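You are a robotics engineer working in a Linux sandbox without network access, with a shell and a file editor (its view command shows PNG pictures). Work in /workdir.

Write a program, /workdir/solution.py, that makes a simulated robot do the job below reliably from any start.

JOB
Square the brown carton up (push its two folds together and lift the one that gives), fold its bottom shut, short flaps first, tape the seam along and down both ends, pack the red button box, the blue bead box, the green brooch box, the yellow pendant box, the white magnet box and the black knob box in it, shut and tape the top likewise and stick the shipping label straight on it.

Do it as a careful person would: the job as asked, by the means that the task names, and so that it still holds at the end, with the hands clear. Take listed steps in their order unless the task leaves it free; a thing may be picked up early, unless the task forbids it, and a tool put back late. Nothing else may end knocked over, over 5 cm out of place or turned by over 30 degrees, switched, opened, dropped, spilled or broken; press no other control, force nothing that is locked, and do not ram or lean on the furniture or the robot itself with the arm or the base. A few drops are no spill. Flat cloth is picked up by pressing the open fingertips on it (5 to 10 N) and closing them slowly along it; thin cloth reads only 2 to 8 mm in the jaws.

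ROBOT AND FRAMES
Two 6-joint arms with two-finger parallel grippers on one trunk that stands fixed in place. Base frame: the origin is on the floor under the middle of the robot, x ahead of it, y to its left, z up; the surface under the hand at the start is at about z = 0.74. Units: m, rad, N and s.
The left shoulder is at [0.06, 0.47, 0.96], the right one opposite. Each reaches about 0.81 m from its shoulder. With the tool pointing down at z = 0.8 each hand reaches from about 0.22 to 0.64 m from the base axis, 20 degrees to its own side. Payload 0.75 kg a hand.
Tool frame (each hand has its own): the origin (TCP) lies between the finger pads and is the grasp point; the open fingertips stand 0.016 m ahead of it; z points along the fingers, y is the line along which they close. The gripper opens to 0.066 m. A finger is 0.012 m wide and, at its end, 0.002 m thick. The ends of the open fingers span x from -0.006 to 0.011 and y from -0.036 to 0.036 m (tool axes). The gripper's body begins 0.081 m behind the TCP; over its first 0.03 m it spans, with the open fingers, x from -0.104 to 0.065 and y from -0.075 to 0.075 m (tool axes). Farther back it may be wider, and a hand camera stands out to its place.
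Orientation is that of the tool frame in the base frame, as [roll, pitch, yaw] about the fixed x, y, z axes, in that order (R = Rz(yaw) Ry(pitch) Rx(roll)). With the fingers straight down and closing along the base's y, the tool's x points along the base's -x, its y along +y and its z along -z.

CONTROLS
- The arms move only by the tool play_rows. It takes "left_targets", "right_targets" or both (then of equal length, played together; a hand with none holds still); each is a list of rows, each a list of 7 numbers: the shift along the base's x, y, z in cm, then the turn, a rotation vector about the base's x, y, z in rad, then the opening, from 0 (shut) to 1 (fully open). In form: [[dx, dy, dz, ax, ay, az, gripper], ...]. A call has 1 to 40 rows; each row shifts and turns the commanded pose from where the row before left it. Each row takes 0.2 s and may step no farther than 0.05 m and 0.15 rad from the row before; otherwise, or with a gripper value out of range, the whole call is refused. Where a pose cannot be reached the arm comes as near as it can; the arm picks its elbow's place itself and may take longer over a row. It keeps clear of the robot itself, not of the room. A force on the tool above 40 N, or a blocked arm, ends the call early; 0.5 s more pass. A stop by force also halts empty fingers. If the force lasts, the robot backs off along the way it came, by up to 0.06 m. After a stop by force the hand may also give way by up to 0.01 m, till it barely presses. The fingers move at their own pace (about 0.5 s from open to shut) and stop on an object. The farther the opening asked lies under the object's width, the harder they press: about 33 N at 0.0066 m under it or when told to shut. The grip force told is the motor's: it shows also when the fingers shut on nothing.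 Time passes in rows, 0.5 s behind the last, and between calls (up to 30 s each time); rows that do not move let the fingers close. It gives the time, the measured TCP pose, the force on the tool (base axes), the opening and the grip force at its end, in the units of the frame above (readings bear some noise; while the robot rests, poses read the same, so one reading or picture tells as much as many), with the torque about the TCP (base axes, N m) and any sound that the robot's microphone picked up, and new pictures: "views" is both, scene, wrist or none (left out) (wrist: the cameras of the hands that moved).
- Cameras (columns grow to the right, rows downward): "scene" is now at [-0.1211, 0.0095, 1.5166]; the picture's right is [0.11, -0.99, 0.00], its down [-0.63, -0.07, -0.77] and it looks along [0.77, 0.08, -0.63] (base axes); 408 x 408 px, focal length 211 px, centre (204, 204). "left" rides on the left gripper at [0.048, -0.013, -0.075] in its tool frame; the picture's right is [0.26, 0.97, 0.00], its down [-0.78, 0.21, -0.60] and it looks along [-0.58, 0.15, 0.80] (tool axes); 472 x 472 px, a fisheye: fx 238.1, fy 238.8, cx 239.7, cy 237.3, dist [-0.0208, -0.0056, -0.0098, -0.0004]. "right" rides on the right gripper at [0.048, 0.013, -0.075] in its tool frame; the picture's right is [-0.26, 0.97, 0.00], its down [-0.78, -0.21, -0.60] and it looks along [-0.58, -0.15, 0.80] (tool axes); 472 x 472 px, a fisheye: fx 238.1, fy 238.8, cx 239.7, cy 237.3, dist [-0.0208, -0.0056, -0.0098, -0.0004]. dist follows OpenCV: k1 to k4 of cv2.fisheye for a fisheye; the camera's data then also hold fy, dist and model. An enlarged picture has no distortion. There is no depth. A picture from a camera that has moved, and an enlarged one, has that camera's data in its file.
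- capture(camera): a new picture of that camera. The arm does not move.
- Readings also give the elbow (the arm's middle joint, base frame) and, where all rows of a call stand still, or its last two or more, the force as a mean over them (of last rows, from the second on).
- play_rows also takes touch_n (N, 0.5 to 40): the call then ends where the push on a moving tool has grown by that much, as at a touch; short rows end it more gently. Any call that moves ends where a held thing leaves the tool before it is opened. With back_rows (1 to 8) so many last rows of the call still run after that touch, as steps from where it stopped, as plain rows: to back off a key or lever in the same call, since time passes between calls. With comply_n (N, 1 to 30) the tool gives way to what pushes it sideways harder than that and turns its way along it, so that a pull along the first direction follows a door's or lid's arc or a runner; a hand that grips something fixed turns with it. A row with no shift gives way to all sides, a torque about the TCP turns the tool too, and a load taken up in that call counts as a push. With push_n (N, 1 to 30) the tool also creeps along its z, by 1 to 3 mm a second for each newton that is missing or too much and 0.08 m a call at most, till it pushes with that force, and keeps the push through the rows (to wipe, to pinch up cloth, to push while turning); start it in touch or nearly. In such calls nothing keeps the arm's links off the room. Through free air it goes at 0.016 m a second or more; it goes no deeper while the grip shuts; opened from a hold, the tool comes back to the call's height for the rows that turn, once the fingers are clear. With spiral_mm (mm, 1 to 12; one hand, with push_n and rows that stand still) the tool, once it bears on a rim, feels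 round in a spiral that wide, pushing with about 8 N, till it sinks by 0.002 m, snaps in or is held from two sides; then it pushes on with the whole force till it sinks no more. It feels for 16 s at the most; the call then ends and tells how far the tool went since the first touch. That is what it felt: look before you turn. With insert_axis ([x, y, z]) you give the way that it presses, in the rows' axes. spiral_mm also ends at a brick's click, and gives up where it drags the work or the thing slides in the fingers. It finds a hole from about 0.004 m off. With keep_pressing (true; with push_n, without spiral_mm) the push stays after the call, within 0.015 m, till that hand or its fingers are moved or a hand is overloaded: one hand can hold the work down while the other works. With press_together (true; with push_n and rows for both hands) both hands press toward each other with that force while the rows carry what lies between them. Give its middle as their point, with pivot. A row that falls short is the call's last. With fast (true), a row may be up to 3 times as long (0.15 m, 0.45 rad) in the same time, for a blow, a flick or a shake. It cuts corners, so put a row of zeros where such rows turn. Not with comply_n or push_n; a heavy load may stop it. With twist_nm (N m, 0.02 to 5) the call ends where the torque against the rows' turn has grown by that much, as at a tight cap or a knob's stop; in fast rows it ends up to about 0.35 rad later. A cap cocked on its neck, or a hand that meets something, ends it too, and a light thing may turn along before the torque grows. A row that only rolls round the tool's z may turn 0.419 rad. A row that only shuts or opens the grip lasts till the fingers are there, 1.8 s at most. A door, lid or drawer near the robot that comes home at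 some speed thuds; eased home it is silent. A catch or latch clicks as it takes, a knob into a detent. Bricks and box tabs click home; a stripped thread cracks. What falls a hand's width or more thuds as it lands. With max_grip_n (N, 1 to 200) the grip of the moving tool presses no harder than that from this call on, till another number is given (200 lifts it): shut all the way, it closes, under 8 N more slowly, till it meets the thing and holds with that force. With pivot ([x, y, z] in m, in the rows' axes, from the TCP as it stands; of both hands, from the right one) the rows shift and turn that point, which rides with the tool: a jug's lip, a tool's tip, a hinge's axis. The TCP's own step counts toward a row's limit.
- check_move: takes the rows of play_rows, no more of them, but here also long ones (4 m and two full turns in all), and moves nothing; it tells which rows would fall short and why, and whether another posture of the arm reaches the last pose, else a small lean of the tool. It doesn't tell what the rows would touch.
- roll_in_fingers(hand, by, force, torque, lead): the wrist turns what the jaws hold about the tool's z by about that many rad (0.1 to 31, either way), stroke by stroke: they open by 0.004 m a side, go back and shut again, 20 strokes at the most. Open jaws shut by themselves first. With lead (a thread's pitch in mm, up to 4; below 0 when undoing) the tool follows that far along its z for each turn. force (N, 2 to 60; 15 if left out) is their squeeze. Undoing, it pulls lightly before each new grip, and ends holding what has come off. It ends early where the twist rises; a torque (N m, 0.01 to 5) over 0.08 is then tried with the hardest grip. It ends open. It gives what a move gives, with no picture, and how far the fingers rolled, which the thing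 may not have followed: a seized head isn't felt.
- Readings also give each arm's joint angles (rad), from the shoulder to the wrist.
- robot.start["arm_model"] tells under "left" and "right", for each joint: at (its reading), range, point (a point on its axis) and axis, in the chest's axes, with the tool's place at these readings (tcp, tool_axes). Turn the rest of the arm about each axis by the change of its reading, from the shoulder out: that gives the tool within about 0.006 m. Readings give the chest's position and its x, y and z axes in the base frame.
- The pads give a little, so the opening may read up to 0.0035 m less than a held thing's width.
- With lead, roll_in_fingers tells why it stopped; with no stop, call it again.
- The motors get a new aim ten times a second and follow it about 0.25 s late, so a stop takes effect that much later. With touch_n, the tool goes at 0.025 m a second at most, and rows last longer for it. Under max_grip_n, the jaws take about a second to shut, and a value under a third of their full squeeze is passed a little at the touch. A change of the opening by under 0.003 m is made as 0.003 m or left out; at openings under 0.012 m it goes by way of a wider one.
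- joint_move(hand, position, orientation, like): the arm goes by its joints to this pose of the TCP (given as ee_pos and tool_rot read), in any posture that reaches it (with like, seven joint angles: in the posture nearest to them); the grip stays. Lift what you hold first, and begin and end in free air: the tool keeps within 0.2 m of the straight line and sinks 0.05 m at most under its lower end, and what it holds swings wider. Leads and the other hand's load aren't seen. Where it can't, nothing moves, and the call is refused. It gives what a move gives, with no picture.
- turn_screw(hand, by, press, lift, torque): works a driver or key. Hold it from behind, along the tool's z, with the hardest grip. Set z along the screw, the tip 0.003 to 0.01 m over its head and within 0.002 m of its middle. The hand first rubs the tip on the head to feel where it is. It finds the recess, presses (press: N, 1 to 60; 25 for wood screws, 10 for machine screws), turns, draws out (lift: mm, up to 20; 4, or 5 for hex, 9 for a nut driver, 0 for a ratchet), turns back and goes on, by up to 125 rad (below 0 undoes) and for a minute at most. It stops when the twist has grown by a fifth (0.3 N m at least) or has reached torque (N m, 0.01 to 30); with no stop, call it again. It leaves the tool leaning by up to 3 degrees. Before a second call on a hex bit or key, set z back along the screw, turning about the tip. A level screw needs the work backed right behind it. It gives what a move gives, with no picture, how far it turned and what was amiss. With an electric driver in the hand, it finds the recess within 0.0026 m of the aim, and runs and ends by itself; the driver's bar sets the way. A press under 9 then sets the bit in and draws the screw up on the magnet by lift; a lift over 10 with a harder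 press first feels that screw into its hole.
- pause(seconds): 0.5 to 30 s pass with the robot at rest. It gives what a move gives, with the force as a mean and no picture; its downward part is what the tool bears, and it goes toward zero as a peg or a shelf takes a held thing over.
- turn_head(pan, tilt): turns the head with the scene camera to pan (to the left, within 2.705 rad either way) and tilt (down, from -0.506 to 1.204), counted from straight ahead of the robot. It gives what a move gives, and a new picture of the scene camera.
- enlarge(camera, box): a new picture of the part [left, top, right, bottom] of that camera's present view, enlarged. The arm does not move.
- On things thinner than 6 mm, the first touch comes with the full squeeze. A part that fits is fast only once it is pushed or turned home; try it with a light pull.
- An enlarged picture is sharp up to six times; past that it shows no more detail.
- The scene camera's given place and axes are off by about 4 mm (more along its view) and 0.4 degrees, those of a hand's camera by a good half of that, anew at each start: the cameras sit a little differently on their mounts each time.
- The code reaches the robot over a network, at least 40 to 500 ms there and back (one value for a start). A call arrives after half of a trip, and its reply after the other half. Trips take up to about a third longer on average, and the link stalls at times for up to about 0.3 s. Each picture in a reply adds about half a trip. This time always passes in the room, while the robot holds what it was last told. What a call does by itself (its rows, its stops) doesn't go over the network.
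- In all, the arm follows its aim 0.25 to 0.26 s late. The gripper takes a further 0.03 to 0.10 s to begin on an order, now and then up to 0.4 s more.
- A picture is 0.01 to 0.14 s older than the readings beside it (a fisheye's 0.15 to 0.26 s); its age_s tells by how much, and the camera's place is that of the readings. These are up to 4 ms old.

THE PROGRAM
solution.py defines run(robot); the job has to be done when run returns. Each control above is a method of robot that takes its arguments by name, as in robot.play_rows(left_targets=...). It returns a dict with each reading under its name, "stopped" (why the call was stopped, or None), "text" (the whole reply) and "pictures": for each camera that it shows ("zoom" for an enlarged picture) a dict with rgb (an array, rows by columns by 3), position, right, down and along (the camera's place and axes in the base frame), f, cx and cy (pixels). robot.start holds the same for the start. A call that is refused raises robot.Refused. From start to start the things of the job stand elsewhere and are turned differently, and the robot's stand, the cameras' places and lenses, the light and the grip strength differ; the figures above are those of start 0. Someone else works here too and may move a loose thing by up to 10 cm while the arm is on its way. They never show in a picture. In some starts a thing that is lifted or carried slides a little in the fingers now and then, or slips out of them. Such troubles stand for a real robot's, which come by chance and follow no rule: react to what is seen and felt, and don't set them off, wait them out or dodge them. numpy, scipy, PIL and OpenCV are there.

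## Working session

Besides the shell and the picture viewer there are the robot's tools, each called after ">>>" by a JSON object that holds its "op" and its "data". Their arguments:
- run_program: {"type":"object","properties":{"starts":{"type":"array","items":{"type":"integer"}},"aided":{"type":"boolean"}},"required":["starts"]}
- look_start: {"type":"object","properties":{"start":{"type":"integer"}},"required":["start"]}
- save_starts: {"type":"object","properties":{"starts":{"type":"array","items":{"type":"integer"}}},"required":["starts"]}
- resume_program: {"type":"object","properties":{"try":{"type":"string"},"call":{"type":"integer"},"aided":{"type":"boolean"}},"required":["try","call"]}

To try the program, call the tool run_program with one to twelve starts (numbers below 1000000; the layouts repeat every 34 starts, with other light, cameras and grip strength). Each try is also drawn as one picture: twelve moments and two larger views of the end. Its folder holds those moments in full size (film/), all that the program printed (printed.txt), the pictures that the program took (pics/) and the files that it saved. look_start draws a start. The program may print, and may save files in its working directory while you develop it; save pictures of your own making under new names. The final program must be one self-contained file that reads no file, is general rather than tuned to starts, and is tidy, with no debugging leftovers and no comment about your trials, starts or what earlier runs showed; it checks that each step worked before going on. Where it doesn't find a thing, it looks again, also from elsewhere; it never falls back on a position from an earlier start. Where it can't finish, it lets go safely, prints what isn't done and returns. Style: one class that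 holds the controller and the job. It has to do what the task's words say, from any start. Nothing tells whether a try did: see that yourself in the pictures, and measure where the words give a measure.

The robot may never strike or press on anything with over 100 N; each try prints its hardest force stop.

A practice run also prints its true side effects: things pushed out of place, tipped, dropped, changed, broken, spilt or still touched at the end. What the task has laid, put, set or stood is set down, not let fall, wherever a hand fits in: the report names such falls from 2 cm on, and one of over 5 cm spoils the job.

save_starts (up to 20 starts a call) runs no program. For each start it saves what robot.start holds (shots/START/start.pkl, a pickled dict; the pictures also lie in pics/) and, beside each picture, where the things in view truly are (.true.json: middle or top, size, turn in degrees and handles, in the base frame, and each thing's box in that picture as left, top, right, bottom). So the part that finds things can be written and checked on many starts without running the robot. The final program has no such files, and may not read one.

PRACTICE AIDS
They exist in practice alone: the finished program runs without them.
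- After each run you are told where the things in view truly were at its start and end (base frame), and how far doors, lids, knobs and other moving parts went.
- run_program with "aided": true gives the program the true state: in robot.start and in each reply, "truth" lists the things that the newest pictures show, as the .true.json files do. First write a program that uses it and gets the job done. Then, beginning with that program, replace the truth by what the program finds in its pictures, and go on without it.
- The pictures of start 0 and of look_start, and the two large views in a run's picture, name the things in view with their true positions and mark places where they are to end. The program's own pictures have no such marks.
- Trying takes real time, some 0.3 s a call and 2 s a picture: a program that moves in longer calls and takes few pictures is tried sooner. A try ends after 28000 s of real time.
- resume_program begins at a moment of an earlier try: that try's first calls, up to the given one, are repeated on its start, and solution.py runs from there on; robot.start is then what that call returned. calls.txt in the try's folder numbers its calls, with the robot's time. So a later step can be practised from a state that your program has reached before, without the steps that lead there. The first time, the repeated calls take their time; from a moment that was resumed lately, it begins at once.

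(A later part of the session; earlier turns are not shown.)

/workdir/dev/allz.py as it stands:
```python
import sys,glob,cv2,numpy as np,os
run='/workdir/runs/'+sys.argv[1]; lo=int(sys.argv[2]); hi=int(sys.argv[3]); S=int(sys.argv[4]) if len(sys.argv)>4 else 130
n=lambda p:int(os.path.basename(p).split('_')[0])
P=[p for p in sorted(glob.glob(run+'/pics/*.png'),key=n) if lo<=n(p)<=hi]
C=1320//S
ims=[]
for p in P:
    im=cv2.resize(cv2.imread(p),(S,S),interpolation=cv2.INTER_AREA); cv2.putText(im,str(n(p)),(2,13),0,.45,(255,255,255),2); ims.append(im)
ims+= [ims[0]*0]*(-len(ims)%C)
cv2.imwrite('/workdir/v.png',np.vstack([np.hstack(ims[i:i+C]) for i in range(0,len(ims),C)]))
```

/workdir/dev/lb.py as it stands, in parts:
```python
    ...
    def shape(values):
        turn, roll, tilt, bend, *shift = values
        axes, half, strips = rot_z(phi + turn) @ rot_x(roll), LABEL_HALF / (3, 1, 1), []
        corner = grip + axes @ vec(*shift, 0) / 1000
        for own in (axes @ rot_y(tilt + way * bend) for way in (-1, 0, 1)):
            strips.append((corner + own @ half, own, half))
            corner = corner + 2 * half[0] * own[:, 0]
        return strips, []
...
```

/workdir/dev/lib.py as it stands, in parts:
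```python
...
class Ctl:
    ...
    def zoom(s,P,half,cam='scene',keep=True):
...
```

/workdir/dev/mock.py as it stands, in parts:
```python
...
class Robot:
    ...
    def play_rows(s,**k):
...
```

View /workdir/v_a.png

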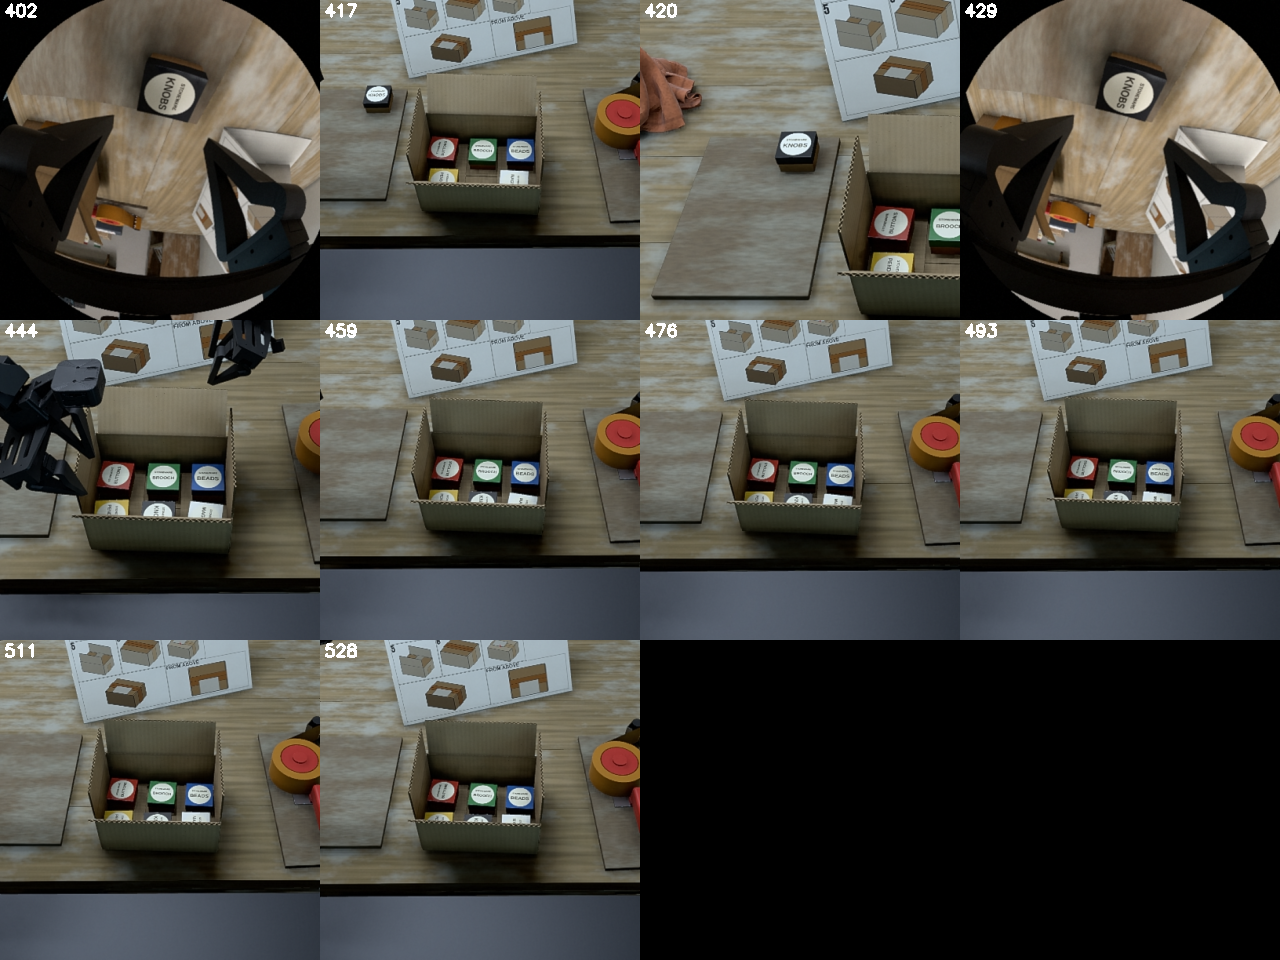

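View /workdir/v_b.png

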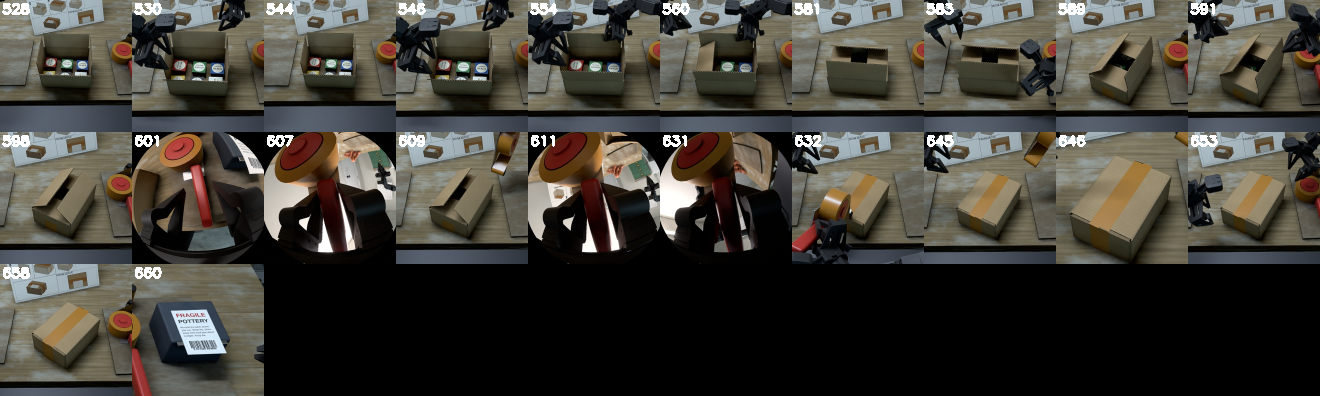

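```bash
cd /workdir && python3 - <<'E'
import subprocess,cv2,numpy as np
out=[]
for run,lo,hi in (('275',340,520),('276',100,270),('279',100,265),('281',100,265),('281',385,550)):
    subprocess.run(['python3','dev/allz.py','115_start'+run,str(lo),str(hi),'110'])
    im=cv2.imread('v.png'); cv2.putText(im,run,(40,60),0,.9,(0,255,255),2); out+= [im,np.full((6,im.shape[1],3),255,np.uint8)]
cv2.imwrite('v_a.png',np.vstack(out)); print(np.vstack(out).shape)
E
cat dev/fin.py; grep -n "def tape_is_on" -A28 solution.py
```

```text
(1460, 1320, 3)
import sys,glob,cv2,numpy as np,os
rows=[]
for run in sorted(glob.glob(f'/workdir/runs/{sys.argv[1]}*'),key=lambda r:int(r.split('start')[-1])):
    P=sorted(glob.glob(run+'/pics/*.png'),key=lambda p:int(os.path.basename(p).split('_')[0]))
    n=lambda p:int(os.path.basename(p).split('_')[0])
    Z=[p for p in P if 'zoom' in p]; L=[p for p in P if 'left' in p and n(p)>120]
    if not L: L=[Z[-1]]
    pick=[[z for z in Z if n(z)<n(L[0])][-5], ([z for z in Z if n(z)>n(L[-1])]+Z[-1:]*2)[1], Z[-1]]
    im=np.hstack([cv2.resize(cv2.imread(p)[c:-c,c:-c],(220,220),interpolation=cv2.INTER_AREA) for p,c in zip(pick,(60,70,5))])
    cv2.putText(im,run.split('start')[-1],(4,16),0,.6,(255,255,255),2); rows.append(im)
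if len(rows)%2: rows.append(rows[0]*0)
cv2.imwrite('/workdir/v.png',np.vstack([np.hstack(rows[i:i+2]) for i in range(0,len(rows),2)]))
1185:    def tape_is_on(self):
1186-        """Whether the seam and the near end show the tape's colour, which has less blue than the card's."""
1187-        path = ([(along, 0) for along in np.linspace(-0.095, 0.105, 30)]
1188-                + [(0.109, height) for height in np.linspace(-0.004, -0.052, 17)])
1189-        points = [[self.on_top(along, aside, height) for aside in (-0.055, 0.055, -0.006, 0, 0.006)]
1190-                  for along, height in path]
1191-        colours = colours_at(self.scene_view(self.on_top(0, 0, -0.02), 0.16), np.array(points))
1192-        blue = colours[..., 2] / colours[..., 0]
1193-        return (blue[:, 2:].mean(1) > 0.82 * blue[:, :2].mean(1)).sum() <= 2
1194-
1195-    # ------------------------------------------------------------ squaring the carton up
1196-
1197-    def slide_flat(self, goal):
1198-        """Drag the flat carton under the fingertips till it lies square to the robot at a goal."""
1199-        def fingers(t, height):
1200-            phi = self.carton.phi + t * (90 - self.carton.phi)
1201-            middle = self.carton.centre + t * (goal - self.carton.centre) + (TABLE + height) * UP
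1202-            return [tip_corner(middle + 0.105 * s * level_axes(phi)[0], aim(phi + 90 + 90 * s, 15)) for s in (1, -1)]
1203-
1204-        top = WIDTH * sin(self.carton.theta)
1205-        self.approach_carton(lambda: fingers(0, top + 0.075))
1206-        self.arrive(*fingers(0, top + 0.035))
1207-        self.push_both([fingers(t, 0.007) for t in np.linspace(0, 1.08, 5)], step=0.008)
1208-        self.move(*fingers(1, top + 0.075))
1209-        self.find_carton(centre=goal, phi=90, slack=0.04, theta_slack=30 * (top > 0.025))
1210-
1211-    def on_folds(self, theta, squeeze, start, goal, lift=0.0, slid=0.0):
1212-        """Waypoints that hold the two folds with the carton opened to an angle.
1213-
```

View /workdir/v_a.png

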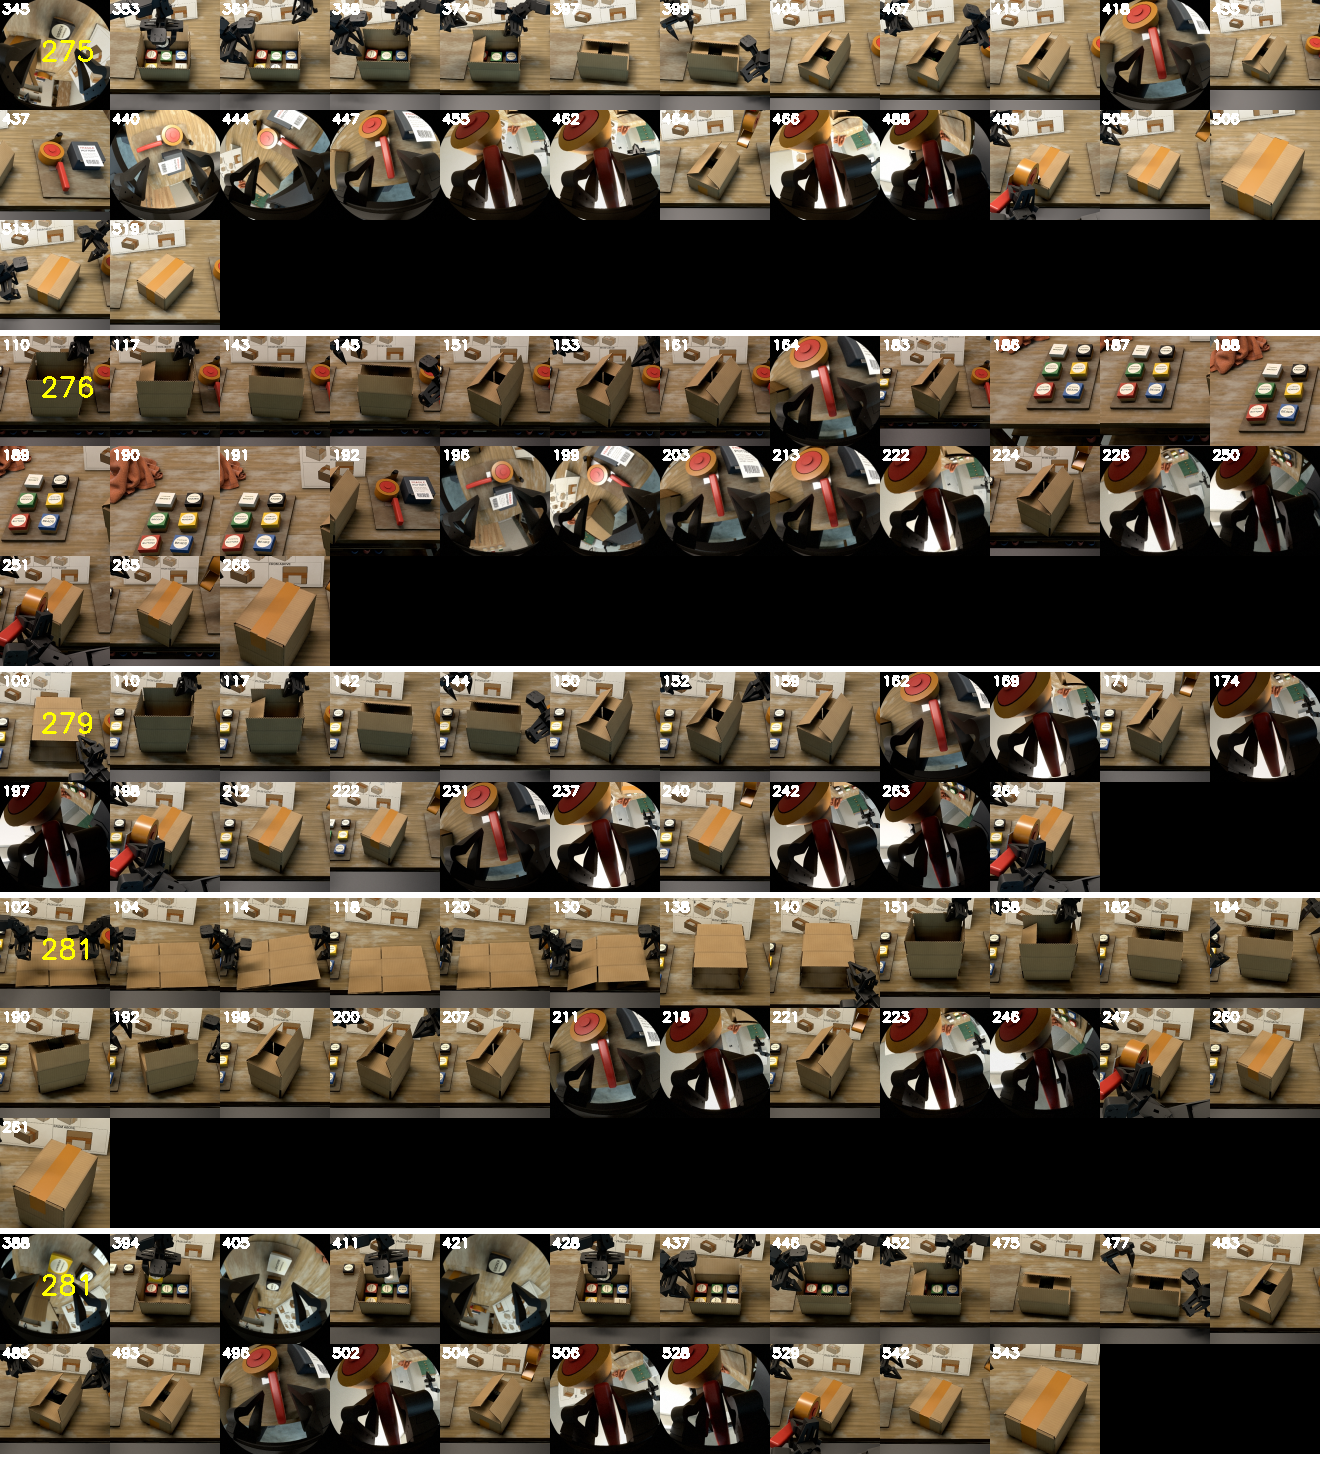

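```bash
cd /workdir && ls runs/115_start273/pics | grep png | sort -n | tail -22 | tr '\n' ' '; python3 - <<'E'
import glob,os,cv2,numpy as np
n=lambda p:int(os.path.basename(p).split('_')[0])
P=[p for p in sorted(glob.glob('runs/115_start273/pics/*.png'),key=n) if n(p)>400 and 'zoom' not in p]
print(P)
ims=[]
for p in P:
    im=cv2.resize(cv2.imread(p),(330,330)); cv2.putText(im,str(n(p)),(2,13),0,.45,(255,255,255),2); ims.append(im)
ims+=[ims[0]*0]*(-len(ims)%4)
cv2.imwrite('v_a.png',np.vstack([np.hstack(ims[i:i+4]) for i in range(0,len(ims),4)]))
E
cat src/z_tail.py; cat mk.sh; sed -n 1990,2114p solution.py
```

```text
404_zoom.png 409_zoom.png 411_zoom.png 418_zoom.png 422_right.png 428_right.png 430_zoom.png 432_right.png 454_right.png 455_zoom.png 468_zoom.png 469_zoom.png 477_zoom.png 484_zoom.png 486_zoom.png 493_zoom.png 496_zoom.png 498_zoom.png 509_zoom.png 510_zoom.png 519_zoom.png 520_zoom.png ['runs/115_start273/pics/422_right.png', 'runs/115_start273/pics/428_right.png', 'runs/115_start273/pics/432_right.png', 'runs/115_start273/pics/454_right.png']


def run(robot):
    CartonPacker(robot).do_job()
#!/bin/bash
# ./mk.sh "LAST=3; RESUME='066_start4'; FIRST=2"   -> dev build ; ./mk.sh final -> real program
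cd /workdir
if [ "$1" = final ]; then cat src/*.py > solution.py; else cat src/*.py dev/wrap.py > solution.py; echo "$1" >> solution.py; shift; for f in "$@"; do cat $f >> solution.py; done; fi
python3 -m py_compile solution.py
            return position, rot_z(-turn) @ tool, 0

        if self.arms[RIGHT].load:
            # The forearm rolls over on the way, which swings the label down.
            self.travel(right=(vec(0.42, -0.4, 1.12), aim(10, 40, -80), 0))
            self.approach_carton(lambda: (None, over_carton(-0.01, 0.13)))
            self.arrive(right=over_carton(-0.01, 0.08))
            view = self.scene_view(self.on_top(0, 0, 0.06), 0.17)
            askew = fit_held_label(view, *self.pose(RIGHT), self.carton.phi - 180)
            self.arrive(right=over_carton(-0.01, 0.07, askew))
            self.move(right=[over_carton(-0.008, 0.04, askew), over_carton(0, 0.008, askew)], step=0.006)
            self.arms[RIGHT].load = []
            spot = self.on_top(-0.02, LABEL_ASIDE, 0)
            self.travel(left=self.dabbing(spot, 0.05))
            self.push(left=self.dabbing(spot, -0.008), step=0.008)
            self.withdraw(RIGHT, 0.2, 0.04)
            self.move(right=(self.arms[RIGHT].position + 0.08 * UP, None, None))
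            self.move(left=self.dabbing(spot, 0.05))

    def dabbing(self, point, height):
        return tip(point + height * UP, aim(self.carton.phi + 120, 30), 0)

    def label_on_top(self):
        self.step_aside(LEFT, RIGHT)
        self.find_carton()
        expected = loose(LABEL, self.on_top(0, LABEL_ASIDE, 0), self.carton.phi)
        label = fit_loose(self.scene_look(expected.centre, 0.16), expected, 0.07)
        if not label:
            raise RuntimeError('the label is not on the carton')
        return label

    def dab_label(self):
        label = self.label_on_top()
        spots = [label.centre + rot_z(label.phi) @ vec(along, aside, 0)
                 for along, aside in ((0.015, 0), (0.042, 0.022), (0.042, -0.022), (-0.042, -0.022), (-0.042, 0.022))]
        self.travel(left=self.dabbing(spots[0], 0.05))
        for spot in spots:
            self.push(left=[self.dabbing(spot, height) for height in (0.02, -0.008, -0.008, 0.02)], step=0.01)
        self.move(left=self.dabbing(spots[-1], 0.05))
        if abs(wrap(self.label_on_top().phi - self.carton.phi, 180)) > 8:
            raise RuntimeError('the label sits crooked')

    # ------------------------------------------------------------ the job

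    def way_out(self, hand):
        """Up, unless an empty hand gets much clearer of the things by drawing back along its fingers."""
        arm, obstacles = self.arms[hand], self.obstacles()
        up, back = (sum(self.fitness(hand, (arm.position + distance * way, arm.axes, arm.opening), obstacles, 0.015)
                        for distance in (0.03, 0.06, 0.09)) for way in (UP, -arm.axes[:, 2]))
        return -arm.axes[:, 2] if back > up + 0.8 and not arm.load else UP

    def free_hands(self):
        """Lift the hands off their work; they keep what they still carry."""
        for hand, arm in self.arms.items():
            with suppress(RuntimeError):
                self.push(**{hand: (*self.pose(hand), None)})
            self.note_if_empty(hand)
            with suppress(RuntimeError):
                if not arm.load:
                    self.grip(hand, min(1, self.width(hand) / FULL_OPENING + 0.3))
            for shift in (0.09 * self.way_out(hand), 0.08 * arm.laden * self.inward(hand)):
                with suppress(RuntimeError):
                    self.move(**{hand: (arm.position + shift, None, None)}, step=0.015)
        for hand in SIDE:
            with suppress(RuntimeError):
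                self.step_aside(hand)
            self.note_if_empty(hand)

    def note_if_empty(self, hand):
        if self.width(hand) >= 0.015:
            return
        if hand == LEFT and self.held_box:
            self.held_box.lost_at = self.pose(hand)[0]
            self.held_box, self.arms[hand].load = None, []
        if hand == RIGHT and self.held_gun:
            self.gun.lost_at = self.pose(hand)[0]
            self.note_held_gun(None)

    def attempt(self, action, tries=7):
        """Do an action; after a mishap free the hands, see how the carton stands now and try again."""
        for tries_left in reversed(range(tries)):
            before = self.carton
            try:
                return action()
            except RuntimeError:
                self.free_hands()
                if not tries_left:
                    raise
            if before:
                self.seek_carton(self.carton, before)

    def steps(self):
        """Each part of the job with its actions."""
        taping = [self.lay_tape, self.put_gun_away]
        return [('find the things', [self.calibrate, self.survey]),
                ('square the carton up', [self.square_up]),
                ('fold the bottom shut', [self.stand_up, self.shut_end]),
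                ('tape the bottom', taping),
                ('turn the carton over', [self.lay_on_side, self.set_upright, self.spread_flaps]),
                ('pack all the boxes', [self.pack_box] * len(BOXES)),
                ('fold the top shut', [self.shut_end]),
                ('tape the top', taping),
                ('stick the label on', [self.fetch_label, self.lay_label, self.dab_label])]

    def put_things_back(self):
        if self.held_gun:
            self.return_gun()
        if self.held_box:
            self.put_box_back()

    def do_job(self):
        steps = self.steps()
        try:
            while steps:
                for action in steps[0][1]:
                    self.attempt(action)
                del steps[0]
        except (RuntimeError, self.robot.Refused) as error:
            print(f'Stopped: {error}. Not done: {"; ".join(name for name, _ in steps)}.')
            with suppress(RuntimeError, self.robot.Refused):
                self.attempt(self.put_things_back)


def run(robot):
    CartonPacker(robot).do_job()
```

View /workdir/v_a.png

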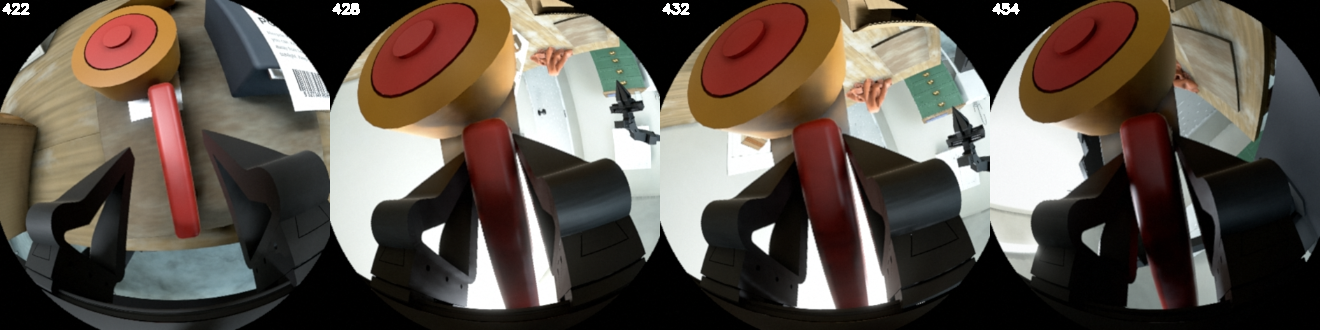

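```bash
cd /workdir && python3 - <<'E'
import cv2,numpy as np
ims=[]
for s in range(270,282):
    im=cv2.imread(f'runs/115_start{s}/film.png')[640:860,910:1130]
    im=cv2.resize(im,(330,330),interpolation=cv2.INTER_CUBIC); cv2.putText(im,str(s),(2,13),0,.5,(255,255,255),2); ims.append(im)
cv2.imwrite('v_a.png',np.vstack([np.hstack(ims[i:i+4]) for i in range(0,12,4)]))
E
cat dev/wrap.py; grep -n "def hand_look" -A14 solution.py; grep -n "def find_fallen" -A34 solution.py
```

```text
# ================================================================ dev wrapper
import os, pickle, sys, time, faulthandler, traceback
np.set_printoptions(precision=3, suppress=True, linewidth=160)
MOCK = os.getcwd().startswith('/tmp/mock')
def mm(a): return np.round(np.asarray(a) * 1000).astype(int)
def caller():
    f = sys._getframe(2); skip = ('play', 'move', 'push', 'move_both', 'push_both', 'arrive', 'travel', 'grip', 'withdraw', 'roll', '<lambda>', 'approach_carton', 'approach', 'find_carton', 'note', 'log_carton', 'seek_carton', 'wait_at', 'find', 'looks_for')
    first = f.f_code.co_name
    while f.f_code.co_name in skip: first = f.f_code.co_name; f = f.f_back
    return f'{f.f_code.co_name}:{f.f_lineno}/{first}'


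_adjust = adjust_errors
def adjust_errors(tiles, views, errors, reach, tol):
    e, m = _adjust(tiles, views, errors, reach, tol)
    if reach < 10:
        pickle.dump((tiles, views, e), open('cal.pkl', 'wb')); print('t0 MARKS', m[::2], m[1::2], file=open('marks.txt', 'a'))
        if FORCE_CAL: m = m + 99
    return e, m


class Dev(CartonPacker):
    def __init__(s, robot):
        s.count = 0; s.T = {}; s.data = []; s.ims = []; s.log = open('log.txt', 'w'); s.stance = LYING
        class Spy:
            Refused = robot.Refused; start = robot.start
            def __getattr__(_, n):
                def call(**k):
                    r = getattr(robot, n)(**k); s.count += 1
                    for t in r.get('truth') or []:
                        if r.get('pictures'): s.T[t['name'].replace('brown carton ', '')] = {**t, 't': s.reading['time_s'], 'n': s.count}
                    return r
                return call
        super().__init__(Spy())

    def say(s, *a, loud=False):
        line = f"t{s.reading['time_s']:.0f} " + ' '.join(map(str, a)); print(line, file=s.log, flush=True)
        if loud: print(line)

    def play(s, paths, touching=(), **k):
        goal = {h: forward(s.arms[h], p[-1][0]) for h, p in paths.items()}
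        try: super().play(paths, touching, **k)
        finally:
            r = s.reading; o = [caller()]
            for h in paths:
                p, R = s.pose(h); o.append(f"{h[0]}{mm(p)} e{mm(p - goal[h][0])} F{np.round(r[h + '_ft_force']).astype(int)}" + (f" w{s.width(h) * 1000:.1f}" if s.arms[h].opening < .99 else ''))
            if s.held_gun and RIGHT in paths and s.carton.stance != LYING: o.append(f'roller{mm(s.roller_place())} q5 {s.joints(RIGHT)[4]:.2f}')
            o += [l[:70] for l in r['text'].split('\n') if 'heard' in l]
            s.say(*o)
            if r['stopped']: s.say('STOP', o[0], r['stopped'][:90], *[s.read_joints(h).round(2) for h in paths], loud=True)

    def roller_place(self):
        """Where the roller is: along the seam, beside it and over the carton's top."""
        position, tool = self.pose(RIGHT)
        roller = position + tool @ (self.held_gun.origin + self.held_gun.axes @ GUN_ROLLER)
        return (roller - self.on_top(0, 0, 0)) @ np.c_[(*level_axes(self.carton.phi), UP)]

    def true_carton(s, c):
        T = {n: t for n, t in s.T.items() if 'wall' in n or 'flap' in n or n == 'brown carton'}
        if MOCK or not T: return c
        last = max(t['n'] for t in T.values()); now = {n: t for n, t in T.items() if t['n'] == last}
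        wall = max((t for n, t in T.items() if 'wall' in n), key=lambda x: x['n'])
        theta = 180 - wall['now'] if 'back' in wall['name'] else wall['now']; b = wall['axis'][2]
        stance = LYING if abs(b) < .5 else INVERTED if b > 0 else UPRIGHT
        if wall['n'] != last: stance = c.stance
        sides = ('back', 'left', 'front', 'right') if stance == UPRIGHT else ('front', 'left', 'back', 'right')
        names = ['brown carton' if n == 'front' else n + ' wall' for n in sides] + [f'{n} {e} flap' for e in (('top', 'bottom') if stance == UPRIGHT else ('bottom', 'top')) for n in sides]
        m = SimpleNamespace(stance=stance, centre=np.zeros(3), phi=0, theta=180 - theta if stance == UPRIGHT else theta, flaps=[now[n]['now'] if n in now else f for n, f in zip(names[4:8], c.flaps)], seen=[n in now for n in names[4:8]])
        A, B = [], []
        for n, (ce, ax, h) in zip(names, carton_blocks(m)):
            if n in now:
                if 'flap' in n: A.append(ce - h[1] * ax[:, 1]); B.append(now[n]['pivot'])
                if 'flap' not in n or n in names[4:8] or stance == LYING: A.append(ce); B.append(now[n]['centre'])
        A, B = np.array(A), np.array(B)
        if len(A) < 3: return changed(c, tilt=-1, age=99)
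        za, zb = A[:, 0] + 1j * A[:, 1], B[:, 0] + 1j * B[:, 1]
        phi = np.degrees(np.angle(np.vdot(za - za.mean(), zb - zb.mean()))); d = B - A @ rot_z(phi).T; centre = d.mean(0) * vec(1, 1, 0)
        return changed(m, centre=centre, phi=c.phi + wrap(phi - c.phi), tilt=mm(np.abs(d - centre).max(0)), age=s.reading['time_s'] - max(t['t'] for t in T.values()))

    def true_thing(s, name, period):
        t = s.T[name]; return SimpleNamespace(centre=np.array(t['centre']), phi=wrap(t['yaw'] + (90 if 'label' in name else 0), period), tilt=t['tilt'])

    def true_held(s):
        t = s.T['red tape gun']; p, R = s.pose(RIGHT); a = (np.array(t['centre']) - p) @ R; d = a - (np.array(t['handles'][0]) - p) @ R
        beta = np.degrees(np.arctan2(d[2], d[0])); return SimpleNamespace(origin=a, axes=rot_y(-beta) @ np.diag([1., -1, -1]), beta=beta, twist=np.degrees(np.arcsin(d[1] / norm(d))) + 10.25)

    def note(s, kind, views, prior, truth, **more):
        if MOCK: return
        body = {h: arm_blocks(a, s.joints(h), s.width(h) / .066, a.load) for h, a in s.arms.items()}
        s.data.append(dict(kind=kind, tag=caller(), t=s.reading['time_s'], prior=prior, truth=truth, body=body, poses={h: s.pose(h) for h in SIDE}, boxes=[changed(b) for b in s.things()], carton=s.carton,
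                           views=[changed(v, rgb=cv2.imencode('.jpg', v.rgb, [cv2.IMWRITE_JPEG_QUALITY, 98, cv2.IMWRITE_JPEG_SAMPLING_FACTOR, cv2.IMWRITE_JPEG_SAMPLING_FACTOR_444])[1]) for v in views], **more))

    @staticmethod
    def show(c): return f"{c.stance[:3]} {mm(c.centre[:2])} phi{c.phi:.0f} th{c.theta:.0f} f{np.round(c.flaps).astype(int)}" + (f' tilt{c.tilt} age{c.age:.0f}' if hasattr(c, 'tilt') else '')

    def state(s): return {k: v for k, v in vars(s).items() if k not in ('robot', 'reading', 'data', 'ims', 'log', 'last')}


class Own(Dev):
    """own perception; the truth, if any, is only logged"""
    def scene_view(s, *a): s.last = super().scene_view(*a); return s.last
    def hand_view(s, *a): s.last = super().hand_view(*a); return s.last
    def log_carton(s, prior, slack):
        t = s.true_carton(s.carton); c = s.carton; s.note('carton', [s.last], prior, t, slack=slack, found=c)
        s.say('  LOOK', caller(), s.show(c), f"q{getattr(c, 'quality', 0):.2f} off", mm(c.centre - prior.centre)[:2],
              *([f'err{mm(c.centre - t.centre)[:2]} {c.phi - t.phi:.0f} {c.theta - t.theta:.0f} {t.stance[:3]} tf{np.round(t.flaps).astype(int)} tilt{t.tilt}'] if hasattr(t, 'seen') else []))
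    def find_carton(s, slack=0.02, theta_slack=0, flap_slack=0, **expected):
        prior = changed(s.carton, **expected)
        try: super().find_carton(slack, theta_slack, flap_slack, **expected)
        finally: s.log_carton(prior, (slack, theta_slack, flap_slack))
    def seek_carton(s, *g):
        try: super().seek_carton(*g)
        finally: s.carton and s.log_carton(g[0], (.15, 90, 50))
    def looks_for(s, thing, *a):
        for k, (v, r) in enumerate(super().looks_for(thing, *a)):
            n = 'red tape gun' if thing.name == GUN else thing.name
            s.note(thing.name, [s.last], changed(thing), s.true_thing(n, 360) if n in s.T else None, slack=r)
            if k: s.say('AGAIN', thing.name, k, loud=True)
            yield v, r
    def find(s, thing, *a, **k):
        p = changed(thing); super().find(thing, *a, **k); t = s.data[-1]['truth']
        s.say('  LOOK', thing.name, mm(thing.centre), f'{thing.phi:.0f} q{thing.quality:.2f}', *(['off', mm(thing.centre - p.centre)] if k else []), *(['err', mm(thing.centre - t.centre)] if t else [])); return thing
    def find_fallen(s, thing, hand):
        global fit_fallen
        real = fit_fallen
        def spy(looks, th, others):
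            t0 = time.process_time(); f = real(looks, th, others); n = 'red tape gun' if th.name == GUN else th.name
            t = s.T.get(n); t = t if t and s.count - t['n'] < 9 else None
            s.note('fallen', [changed(v, edges=None) for v, _, _ in looks], changed(th), t, where=[l[1:] for l in looks], others=others, found=f)
            s.say('FALLEN', th.name[:8], *([mm(f.centre), f'phi{f.phi:.0f} up{axes_of(f)[2].round(1)} q{f.quality:.0f}'] if f else ['none']), *(['true', mm(t['centre']), t['tilt']] if t else []), f'cpu{time.process_time() - t0:.0f}')
            return f
        fit_fallen = spy
        try: super().find_fallen(thing, hand)
        finally: fit_fallen = real
    def plan_regrip(s):
        p = super().plan_regrip()
        s.say('  PLAN', *([s.regripping(s.gun, p[0])[1][:, 2].round(2), '->', s.regripping(p[1], p[0])[1][:, 2].round(2), round(p[1].phi), p[1].rest[2].round(1)] if p else ['none'])); return p
    def find_held_gun(s):
        was = s.held_gun
        try: super().find_held_gun()
        finally: s.note('held', [s.last], was, None)
        h = s.held_gun; s.say('  HELD', s.reading['right_grasp_force'], mm(h.origin), f'beta {np.degrees(np.arcsin(h.axes[2, 0])):.1f}')
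    def tape_is_on(s):
        ok = super().tape_is_on(); s.note('tape', [s.last], s.carton, s.carton); s.say('  TAPE', ok); return ok
    def lay_label(s):
        global fit_held_label
        real = fit_held_label
        def spy(v, *a):
            t = real(v, *a); s.note('hanging', [v], a, None); s.say('ASKEW', round(t, 1)); return t
        fit_held_label = spy
        try: super().lay_label()
        finally: fit_held_label = real
    def label_on_top(s):
        try: t = super().label_on_top()
        finally: s.note('stuck', [s.last], s.carton, None)
        s.say('LABEL', mm((t.centre - s.on_top(0, 0, 0)) @ np.c_[level_axes(s.carton.phi)]), round(wrap(t.phi - s.carton.phi, 180), 1)); return t
    def free_hands(s):
        e = sys.exc_info()[1]; s.say('RETRY', str(e)[:90], [f'{f.name}:{f.lineno}' for f in traceback.extract_tb(e.__traceback__)][1:3], loud=True)
        if s.carton: s.note('fail', [s.scene_view(s.carton.centre + .85 * UP, .3)], None, None)
        if TRIES > 1: super().free_hands()


def idle(): pass


def run(robot):
    faulthandler.dump_traceback_later(LIMIT, exit=True, file=open('hang.txt', 'w'))
    s = globals()[CLASS](robot); t0 = time.time(); k = 0
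    if RESUME: vars(s).update(pickle.load(open(f'/workdir/runs/{RESUME}/state{FIRST}.pkl', 'rb')))
    for t in s.T.values(): t.setdefault('n', -1)
    try:
        for k, action in list(enumerate(b for _, actions in s.steps() for a in actions for b in [idle] * (a.__name__ == 'shut_end') + [a]))[FIRST:LAST]:
            pickle.dump(s.state(), open(f'state{k}.pkl', 'wb')); s.say('==', k, action.__name__, f'real {time.time() - t0:.0f}')
            s.attempt(action, tries=TRIES)
        pickle.dump(s.state(), open(f'state{k + 1}.pkl', 'wb')); s.say('END', s.show(s.true_carton(s.carton)), f'real {time.time() - t0:.0f}', loud=True)
    except Exception as e:
        s.say('FAILED', k, repr(e)[:200], [f'{f.name}:{f.lineno}' for f in traceback.extract_tb(e.__traceback__)][2:6], s.carton and s.show(s.true_carton(s.carton)), loud=True)
        if MOCK: print('FAILED', k, repr(e)[:200], [f'{f.name}:{f.lineno}' for f in traceback.extract_tb(e.__traceback__)][2:], file=sys.stderr)
    finally:
        faulthandler.cancel_dump_traceback_later(); pickle.dump(s.data, open('data.pkl', 'wb'))


FORCE_CAL = False
LIMIT, CLASS, RESUME, FIRST, LAST, TRIES = 3600, 'Own', None, 0, 99, 6
1063:    def hand_look(self, hand):
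1064-        return with_edges(self.hand_view(hand), placed(hand_blocks(self.width(hand) / FULL_OPENING), *self.pose(hand)))
1065-
1066-    def looks_for(self, thing, hand, slack, close):
1067-        """One view after another in which to seek a thing, each with how far to search."""
1068-        if close:
1069-            yield (self.scene_look(thing.centre, 0.15) if thing.name == LABEL
1070-                   else behind(self.hand_look(hand), [carton_shape(self.carton)])), 0.02
1071-            self.park(hand)
1072-        yield self.scene_look(thing.centre, 1.3 * slack + 0.05), slack
1073-        self.park(LEFT, RIGHT)
1074-        yield self.scene_look(thing.centre, 0.36), 0.3
1075-        aside = SIDE[hand] * np.clip(SIDE[hand] * thing.centre[1], 0.15, 0.55)
1076-        self.travel(**{hand: (vec(0.4, aside, 1.0), aim(0, 10), None)})
1077-        yield self.hand_look(hand), 0.2
1088:    def find_fallen(self, thing, hand):
1089-        """Seek a thing that has got away: under where that was felt, by the carton and where it lay before.
1090-
1091-        It may have knocked the boxes on the board about, so those are looked up first."""
1092-        places = [place * vec(1, 1, 0) + BOARD * UP for place in (thing.lost_at, self.carton.centre, thing.centre)]
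1093-        middle, slack = (places[0] + places[2]) / 2, norm(places[0] - places[2]) / 2 + 0.2
1094-        self.park(LEFT, RIGHT)
1095-        for box in (box for box in self.boxes if box.lost_at is None):
1096-            vars(box).update(vars(fit_loose(self.scene_look(box.centre, 0.2), box, 0.11) or box))
1097-        obstacles, known = self.obstacles(), [carton_shape(self.carton), *map(loose_shape, self.things())]
1098-        looks = [(behind(self.scene_look(middle, slack + 0.05), known), middle, slack)]
1099-        if thing.name == GUN and (glimpse := fit_fallen(looks, thing, obstacles)).quality > 16:
1100-            places.insert(0, glimpse.centre)
1101-        for place, enough in zip(places, (70, 70, 25) if thing.name == GUN else (30, 20, 8)):
1102-            heading = heading_of(place - self.arms[hand].shoulder)
1103-            for roll in (110, -110):
1104-                tools = [aim(heading + aside, lean, roll) for lean, aside in product((15, 30, 45), (0, 30, -30))]
1105-                lookouts = [(place - back * tool[:, 2], tool, 1) for tool, back in product(tools, (0.21, 0.28))]
1106-                self.travel(**{hand: max(lookouts, key=lambda waypoint: self.fitness(hand, waypoint, obstacles, 0.02))})
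1107-                looks.append((behind(self.hand_look(hand), known), place, 0.15))
1108-            found = fit_fallen(looks, thing, obstacles)
1109-            if found.quality > enough:
1110-                return vars(thing).update(vars(found), lost_at=None)
1111-        raise RuntimeError(f'the {thing.name} has slipped out and cannot be found')
1112-
1113-    def approach(self, thing, hand, waypoint):
1114-        """Travel to waypoint(), which goes by a thing's place, again if the thing is moved meanwhile."""
1115-        for _ in range(4):
1116-            before = changed(thing)
1117-            self.travel(**{hand: waypoint()})
1118-            if same_place(self.find(thing, hand, close=True), before):
1119-                if norm(self.arms[hand].position - waypoint()[0]) > 0.02:
1120-                    self.travel(**{hand: waypoint()})
1121-                return
1122-        raise RuntimeError(f'the {thing.name} does not stay put')
```

View /workdir/v_a.png

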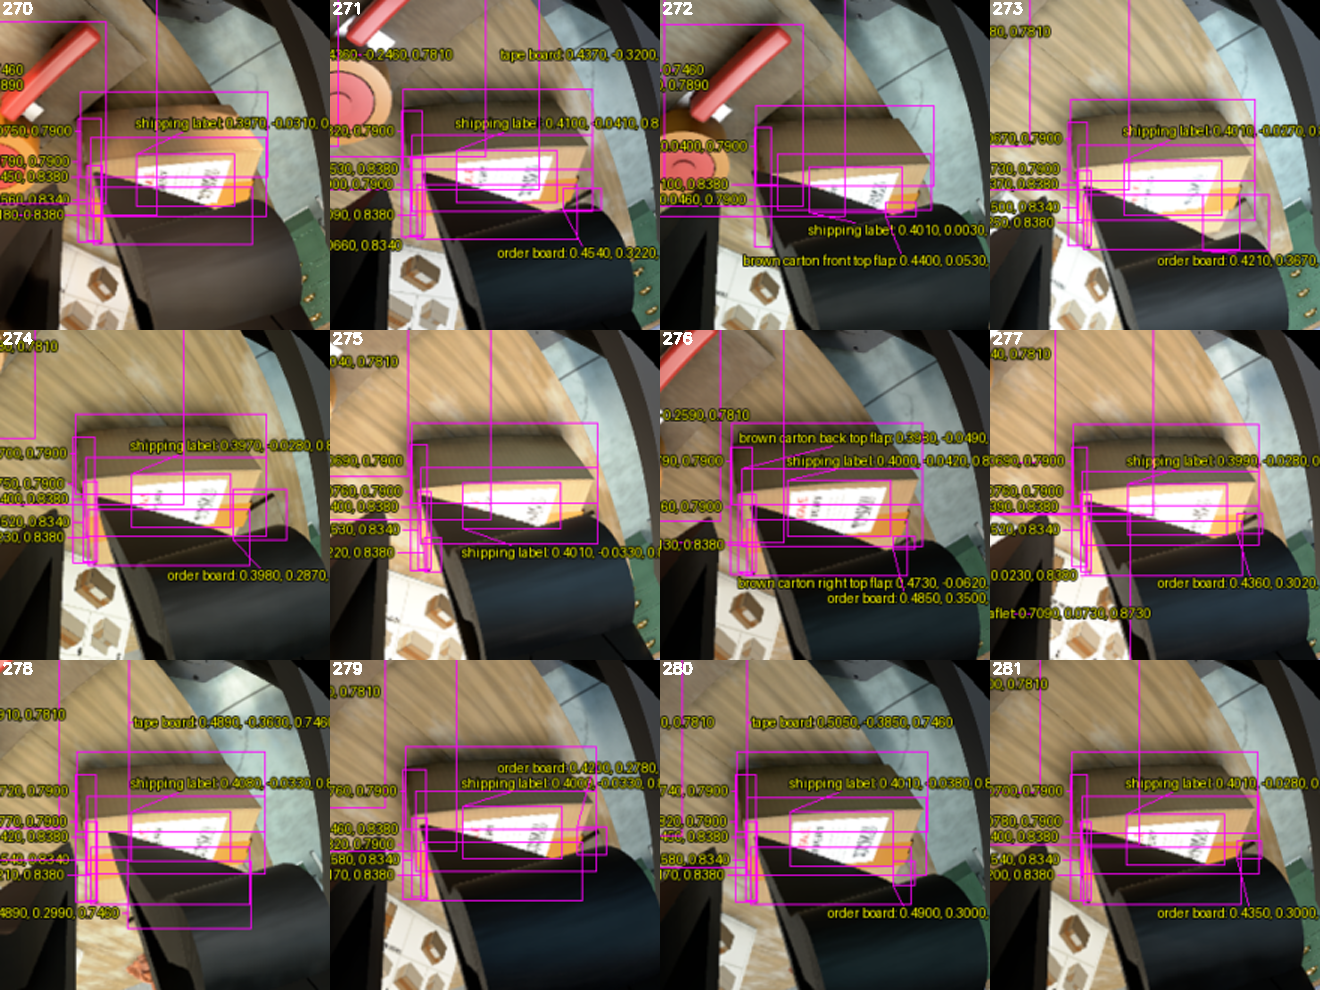

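```bash
cd /workdir && cmp solution.py /tmp/final_115.py && cmp solution.py runs/115_start270/solution.py && cat > solution.py <<'E'
import numpy as np, cv2
def run(robot):
    robot.play_rows(right_targets=[[0, -1, 1.5, 0, 0, 0, 1]] * 4)
    for yaw in (1.9, 1.6, 1.3):
        try:
            robot.joint_move(hand='right', position=[0.58, -0.2, 0.92], orientation=[np.pi, 0, yaw - np.pi]); break
        except robot.Refused as e: print(e)
    p = robot.capture(camera='right')['pictures']['right']
    d = np.array([0.5, -0.075, 0.79]) - p['position']
    x, y, z = (d @ np.array(p[k]) for k in ('right', 'down', 'along'))
    r = np.hypot(x, y); t = np.arctan2(r, z)
    u, v = p['cx'] + p['f'] * t * x / r, p['cy'] + p['f'] * t * y / r
    robot.enlarge(camera='right', box=[int(np.clip(a, 0, 471)) for a in (u - 80, v - 80, u + 80, v + 80)])
E
```

```text
(no output)
```

>>> {"op": "resume_program", "data": {"try": "115_start279", "call": 521}}

```text
start 279: the program ran to its end; ended at 1157 s after 4 calls; force stops 0; side effects: none; picture: runs/116_start279/film.png
truly, at the start (base frame, m): brown carton middle [0.381, 0.035, 0.742], turned -79.0 degrees; red button box middle [0.33, 0.325, 0.769], turned -87.0 degrees; brown carton inside top [0.34, 0.027, 0.818], turned -79.0 degrees; blue bead box middle [0.329, 0.231, 0.769], turned -94.0 degrees; green brooch box middle [0.42, 0.325, 0.769], turned -89.0 degrees; yellow pendant box middle [0.419, 0.231, 0.769], turned -87.0 degrees; white magnet box middle [0.51, 0.325, 0.769], turned -94.0 degrees; black knob box middle [0.509, 0.231, 0.769], turned -89.0 degrees; shipping label middle [0.449, -0.467, 0.827], turned -92.0 degrees; brown carton left wall middle [0.376, 0.065, 0.748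], turned to 2.0 degrees (shut 90.0, open 0.0); brown carton left bottom flap middle [0.295, 0.049, 0.748], turned to 0.0 degrees (shut 90.0, open 0.0); brown carton front bottom flap middle [0.297, 0.019, 0.742], turned to 0.0 degrees (shut 90.0, open 0.0); brown carton back wall middle [0.41, -0.112, 0.751], turned to 178.0 degrees (shut 90.0, open 0.0); brown carton left top flap middle [0.457, 0.081, 0.748], turned to 0.0 degrees (shut 90.0, open 0.0); brown carton back bottom flap middle [0.325, -0.128, 0.751], turned to 0.0 degrees (shut 90.0, open 0.0); brown carton front top flap middle [0.466, 0.052, 0.742], turned to 0.0 degrees (shut 90.0, open 0.0)
truly, at the end (base frame, m): brown carton middle [0.463, 0.047, 0.79], turned -39.0 degrees; red button box middle [0.383, 0.063, 0.764], turned -42.0 degrees; brown carton inside top [0.415, -0.013, 0.748], turned -39.0 degrees; blue bead box middle [0.496, -0.029, 0.764], turned -37.0 degrees; green brooch box middle [0.436, 0.014, 0.76], turned -38.0 degrees; yellow pendant box middle [0.341, 0.008, 0.764], turned -128.0 degrees; white magnet box middle [0.451, -0.091, 0.764], turned -131.0 degrees; black knob box middle [0.394, -0.045, 0.76], turned -128.0 degrees; shipping label middle [0.4, -0.033, 0.84], turned -127.0 degrees; brown carton right wall middle [0.5, -0.082, 0.79], turned to 88.3 degrees (shut 90.0, open 0.0); brown carton right top flap middle [0.47, -0.058, 0.834], turned to 89.9 degrees (shut 90.0, open 0.0); red tape gun middle [0.46, -0.32, 0.781], turned -2.0 degrees; brown carton right bottom flap middle [0.47, -0.058, 0.745], turned to 89.7 degrees (shut 90.0, open 0.0); brown carton back top flap middle [0.394, -0.046, 0.838], turned to 90.3 degrees (shut 90.0, open 0.0); brown carton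 front top flap middle [0.439, 0.017, 0.838], turned to 90.2 degrees (shut 90.0, open 0.0); brown carton back wall middle [0.37, -0.076, 0.79], turned to 91.7 degrees (shut 90.0, open 0.0)
truly, parts that move: brown carton left wall turns from 90 (shut) to 0 (open) degrees: 2 at the start, 2 to 135 on the way, 88.3 at the end; brown carton left bottom flap turns from 90 (shut) to 0 (open) degrees: 0 at the start, 0 to 109.7 on the way, 89.7 at the end; brown carton front bottom flap turns from 90 (shut) to 0 (open) degrees: 0 at the start, -0.6 to 90.3 on the way, 90 at the end; brown carton back wall turns from 90 (shut) to 0 (open) degrees: 178 at the start, 45 to 178 on the way, 91.7 at the end; brown carton left top flap turns from 90 (shut) to 0 (open) degrees: 0 at the start, 0 to 109.1 on the way, 89.9 at the end; brown carton back bottom flap turns from 90 (shut) to 0 (open) degrees: 0 at the start, -1.8 to 90.3 on the way, 90 at the end; brown carton front top flap turns from 90 (shut) to 0 (open) degrees: 0 at the start, -67 to 90.3 on the way, 90.2 at the end; brown carton back top flap turns from 90 (shut) to 0 (open) degrees: 0 at the start, -69.7 to 90.3 on the way, 90.3 at the end
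```

```bash
cd /workdir && ls runs/116_start279/pics | tail; cat > dev/far.py <<'E'
# the far end wall, straightened, with a scale of 10 mm ticks
import sys,glob,cv2,numpy as np,json,os
ims=[]
for pat in sys.argv[1:]:
  for run in glob.glob(f'/workdir/runs/{pat}_*'):
    p=sorted(glob.glob(run+'/pics/*zoom.png'),key=lambda p:int(os.path.basename(p).split('_')[0]))[-1]
    im=cv2.resize(cv2.imread(p),(330,330),interpolation=cv2.INTER_AREA); im=(255*(im/255)**.7).astype(np.uint8)
    cv2.putText(im,run.split('start')[-1],(2,15),0,.6,(255,255,255),2); ims.append(im)
C=min(4,len(ims)); ims+=[ims[0]*0]*(-len(ims)%C)
cv2.imwrite('/workdir/v.png',np.vstack([np.hstack(ims[i:i+C]) for i in range(0,len(ims),C)]))
E
python3 dev/far.py 116
```

```text
573_zoom.json
573_zoom.png
576_right.json
576_right.png
577_zoom.json
577_zoom.png
```

View /workdir/v.png

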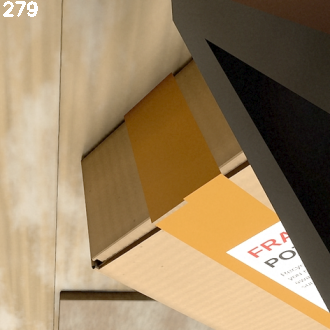

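>>> {"op": "resume_program", "data": {"try": "115_start275", "call": 506}}

```text
start 275: the simulator could not run this start; take another
```

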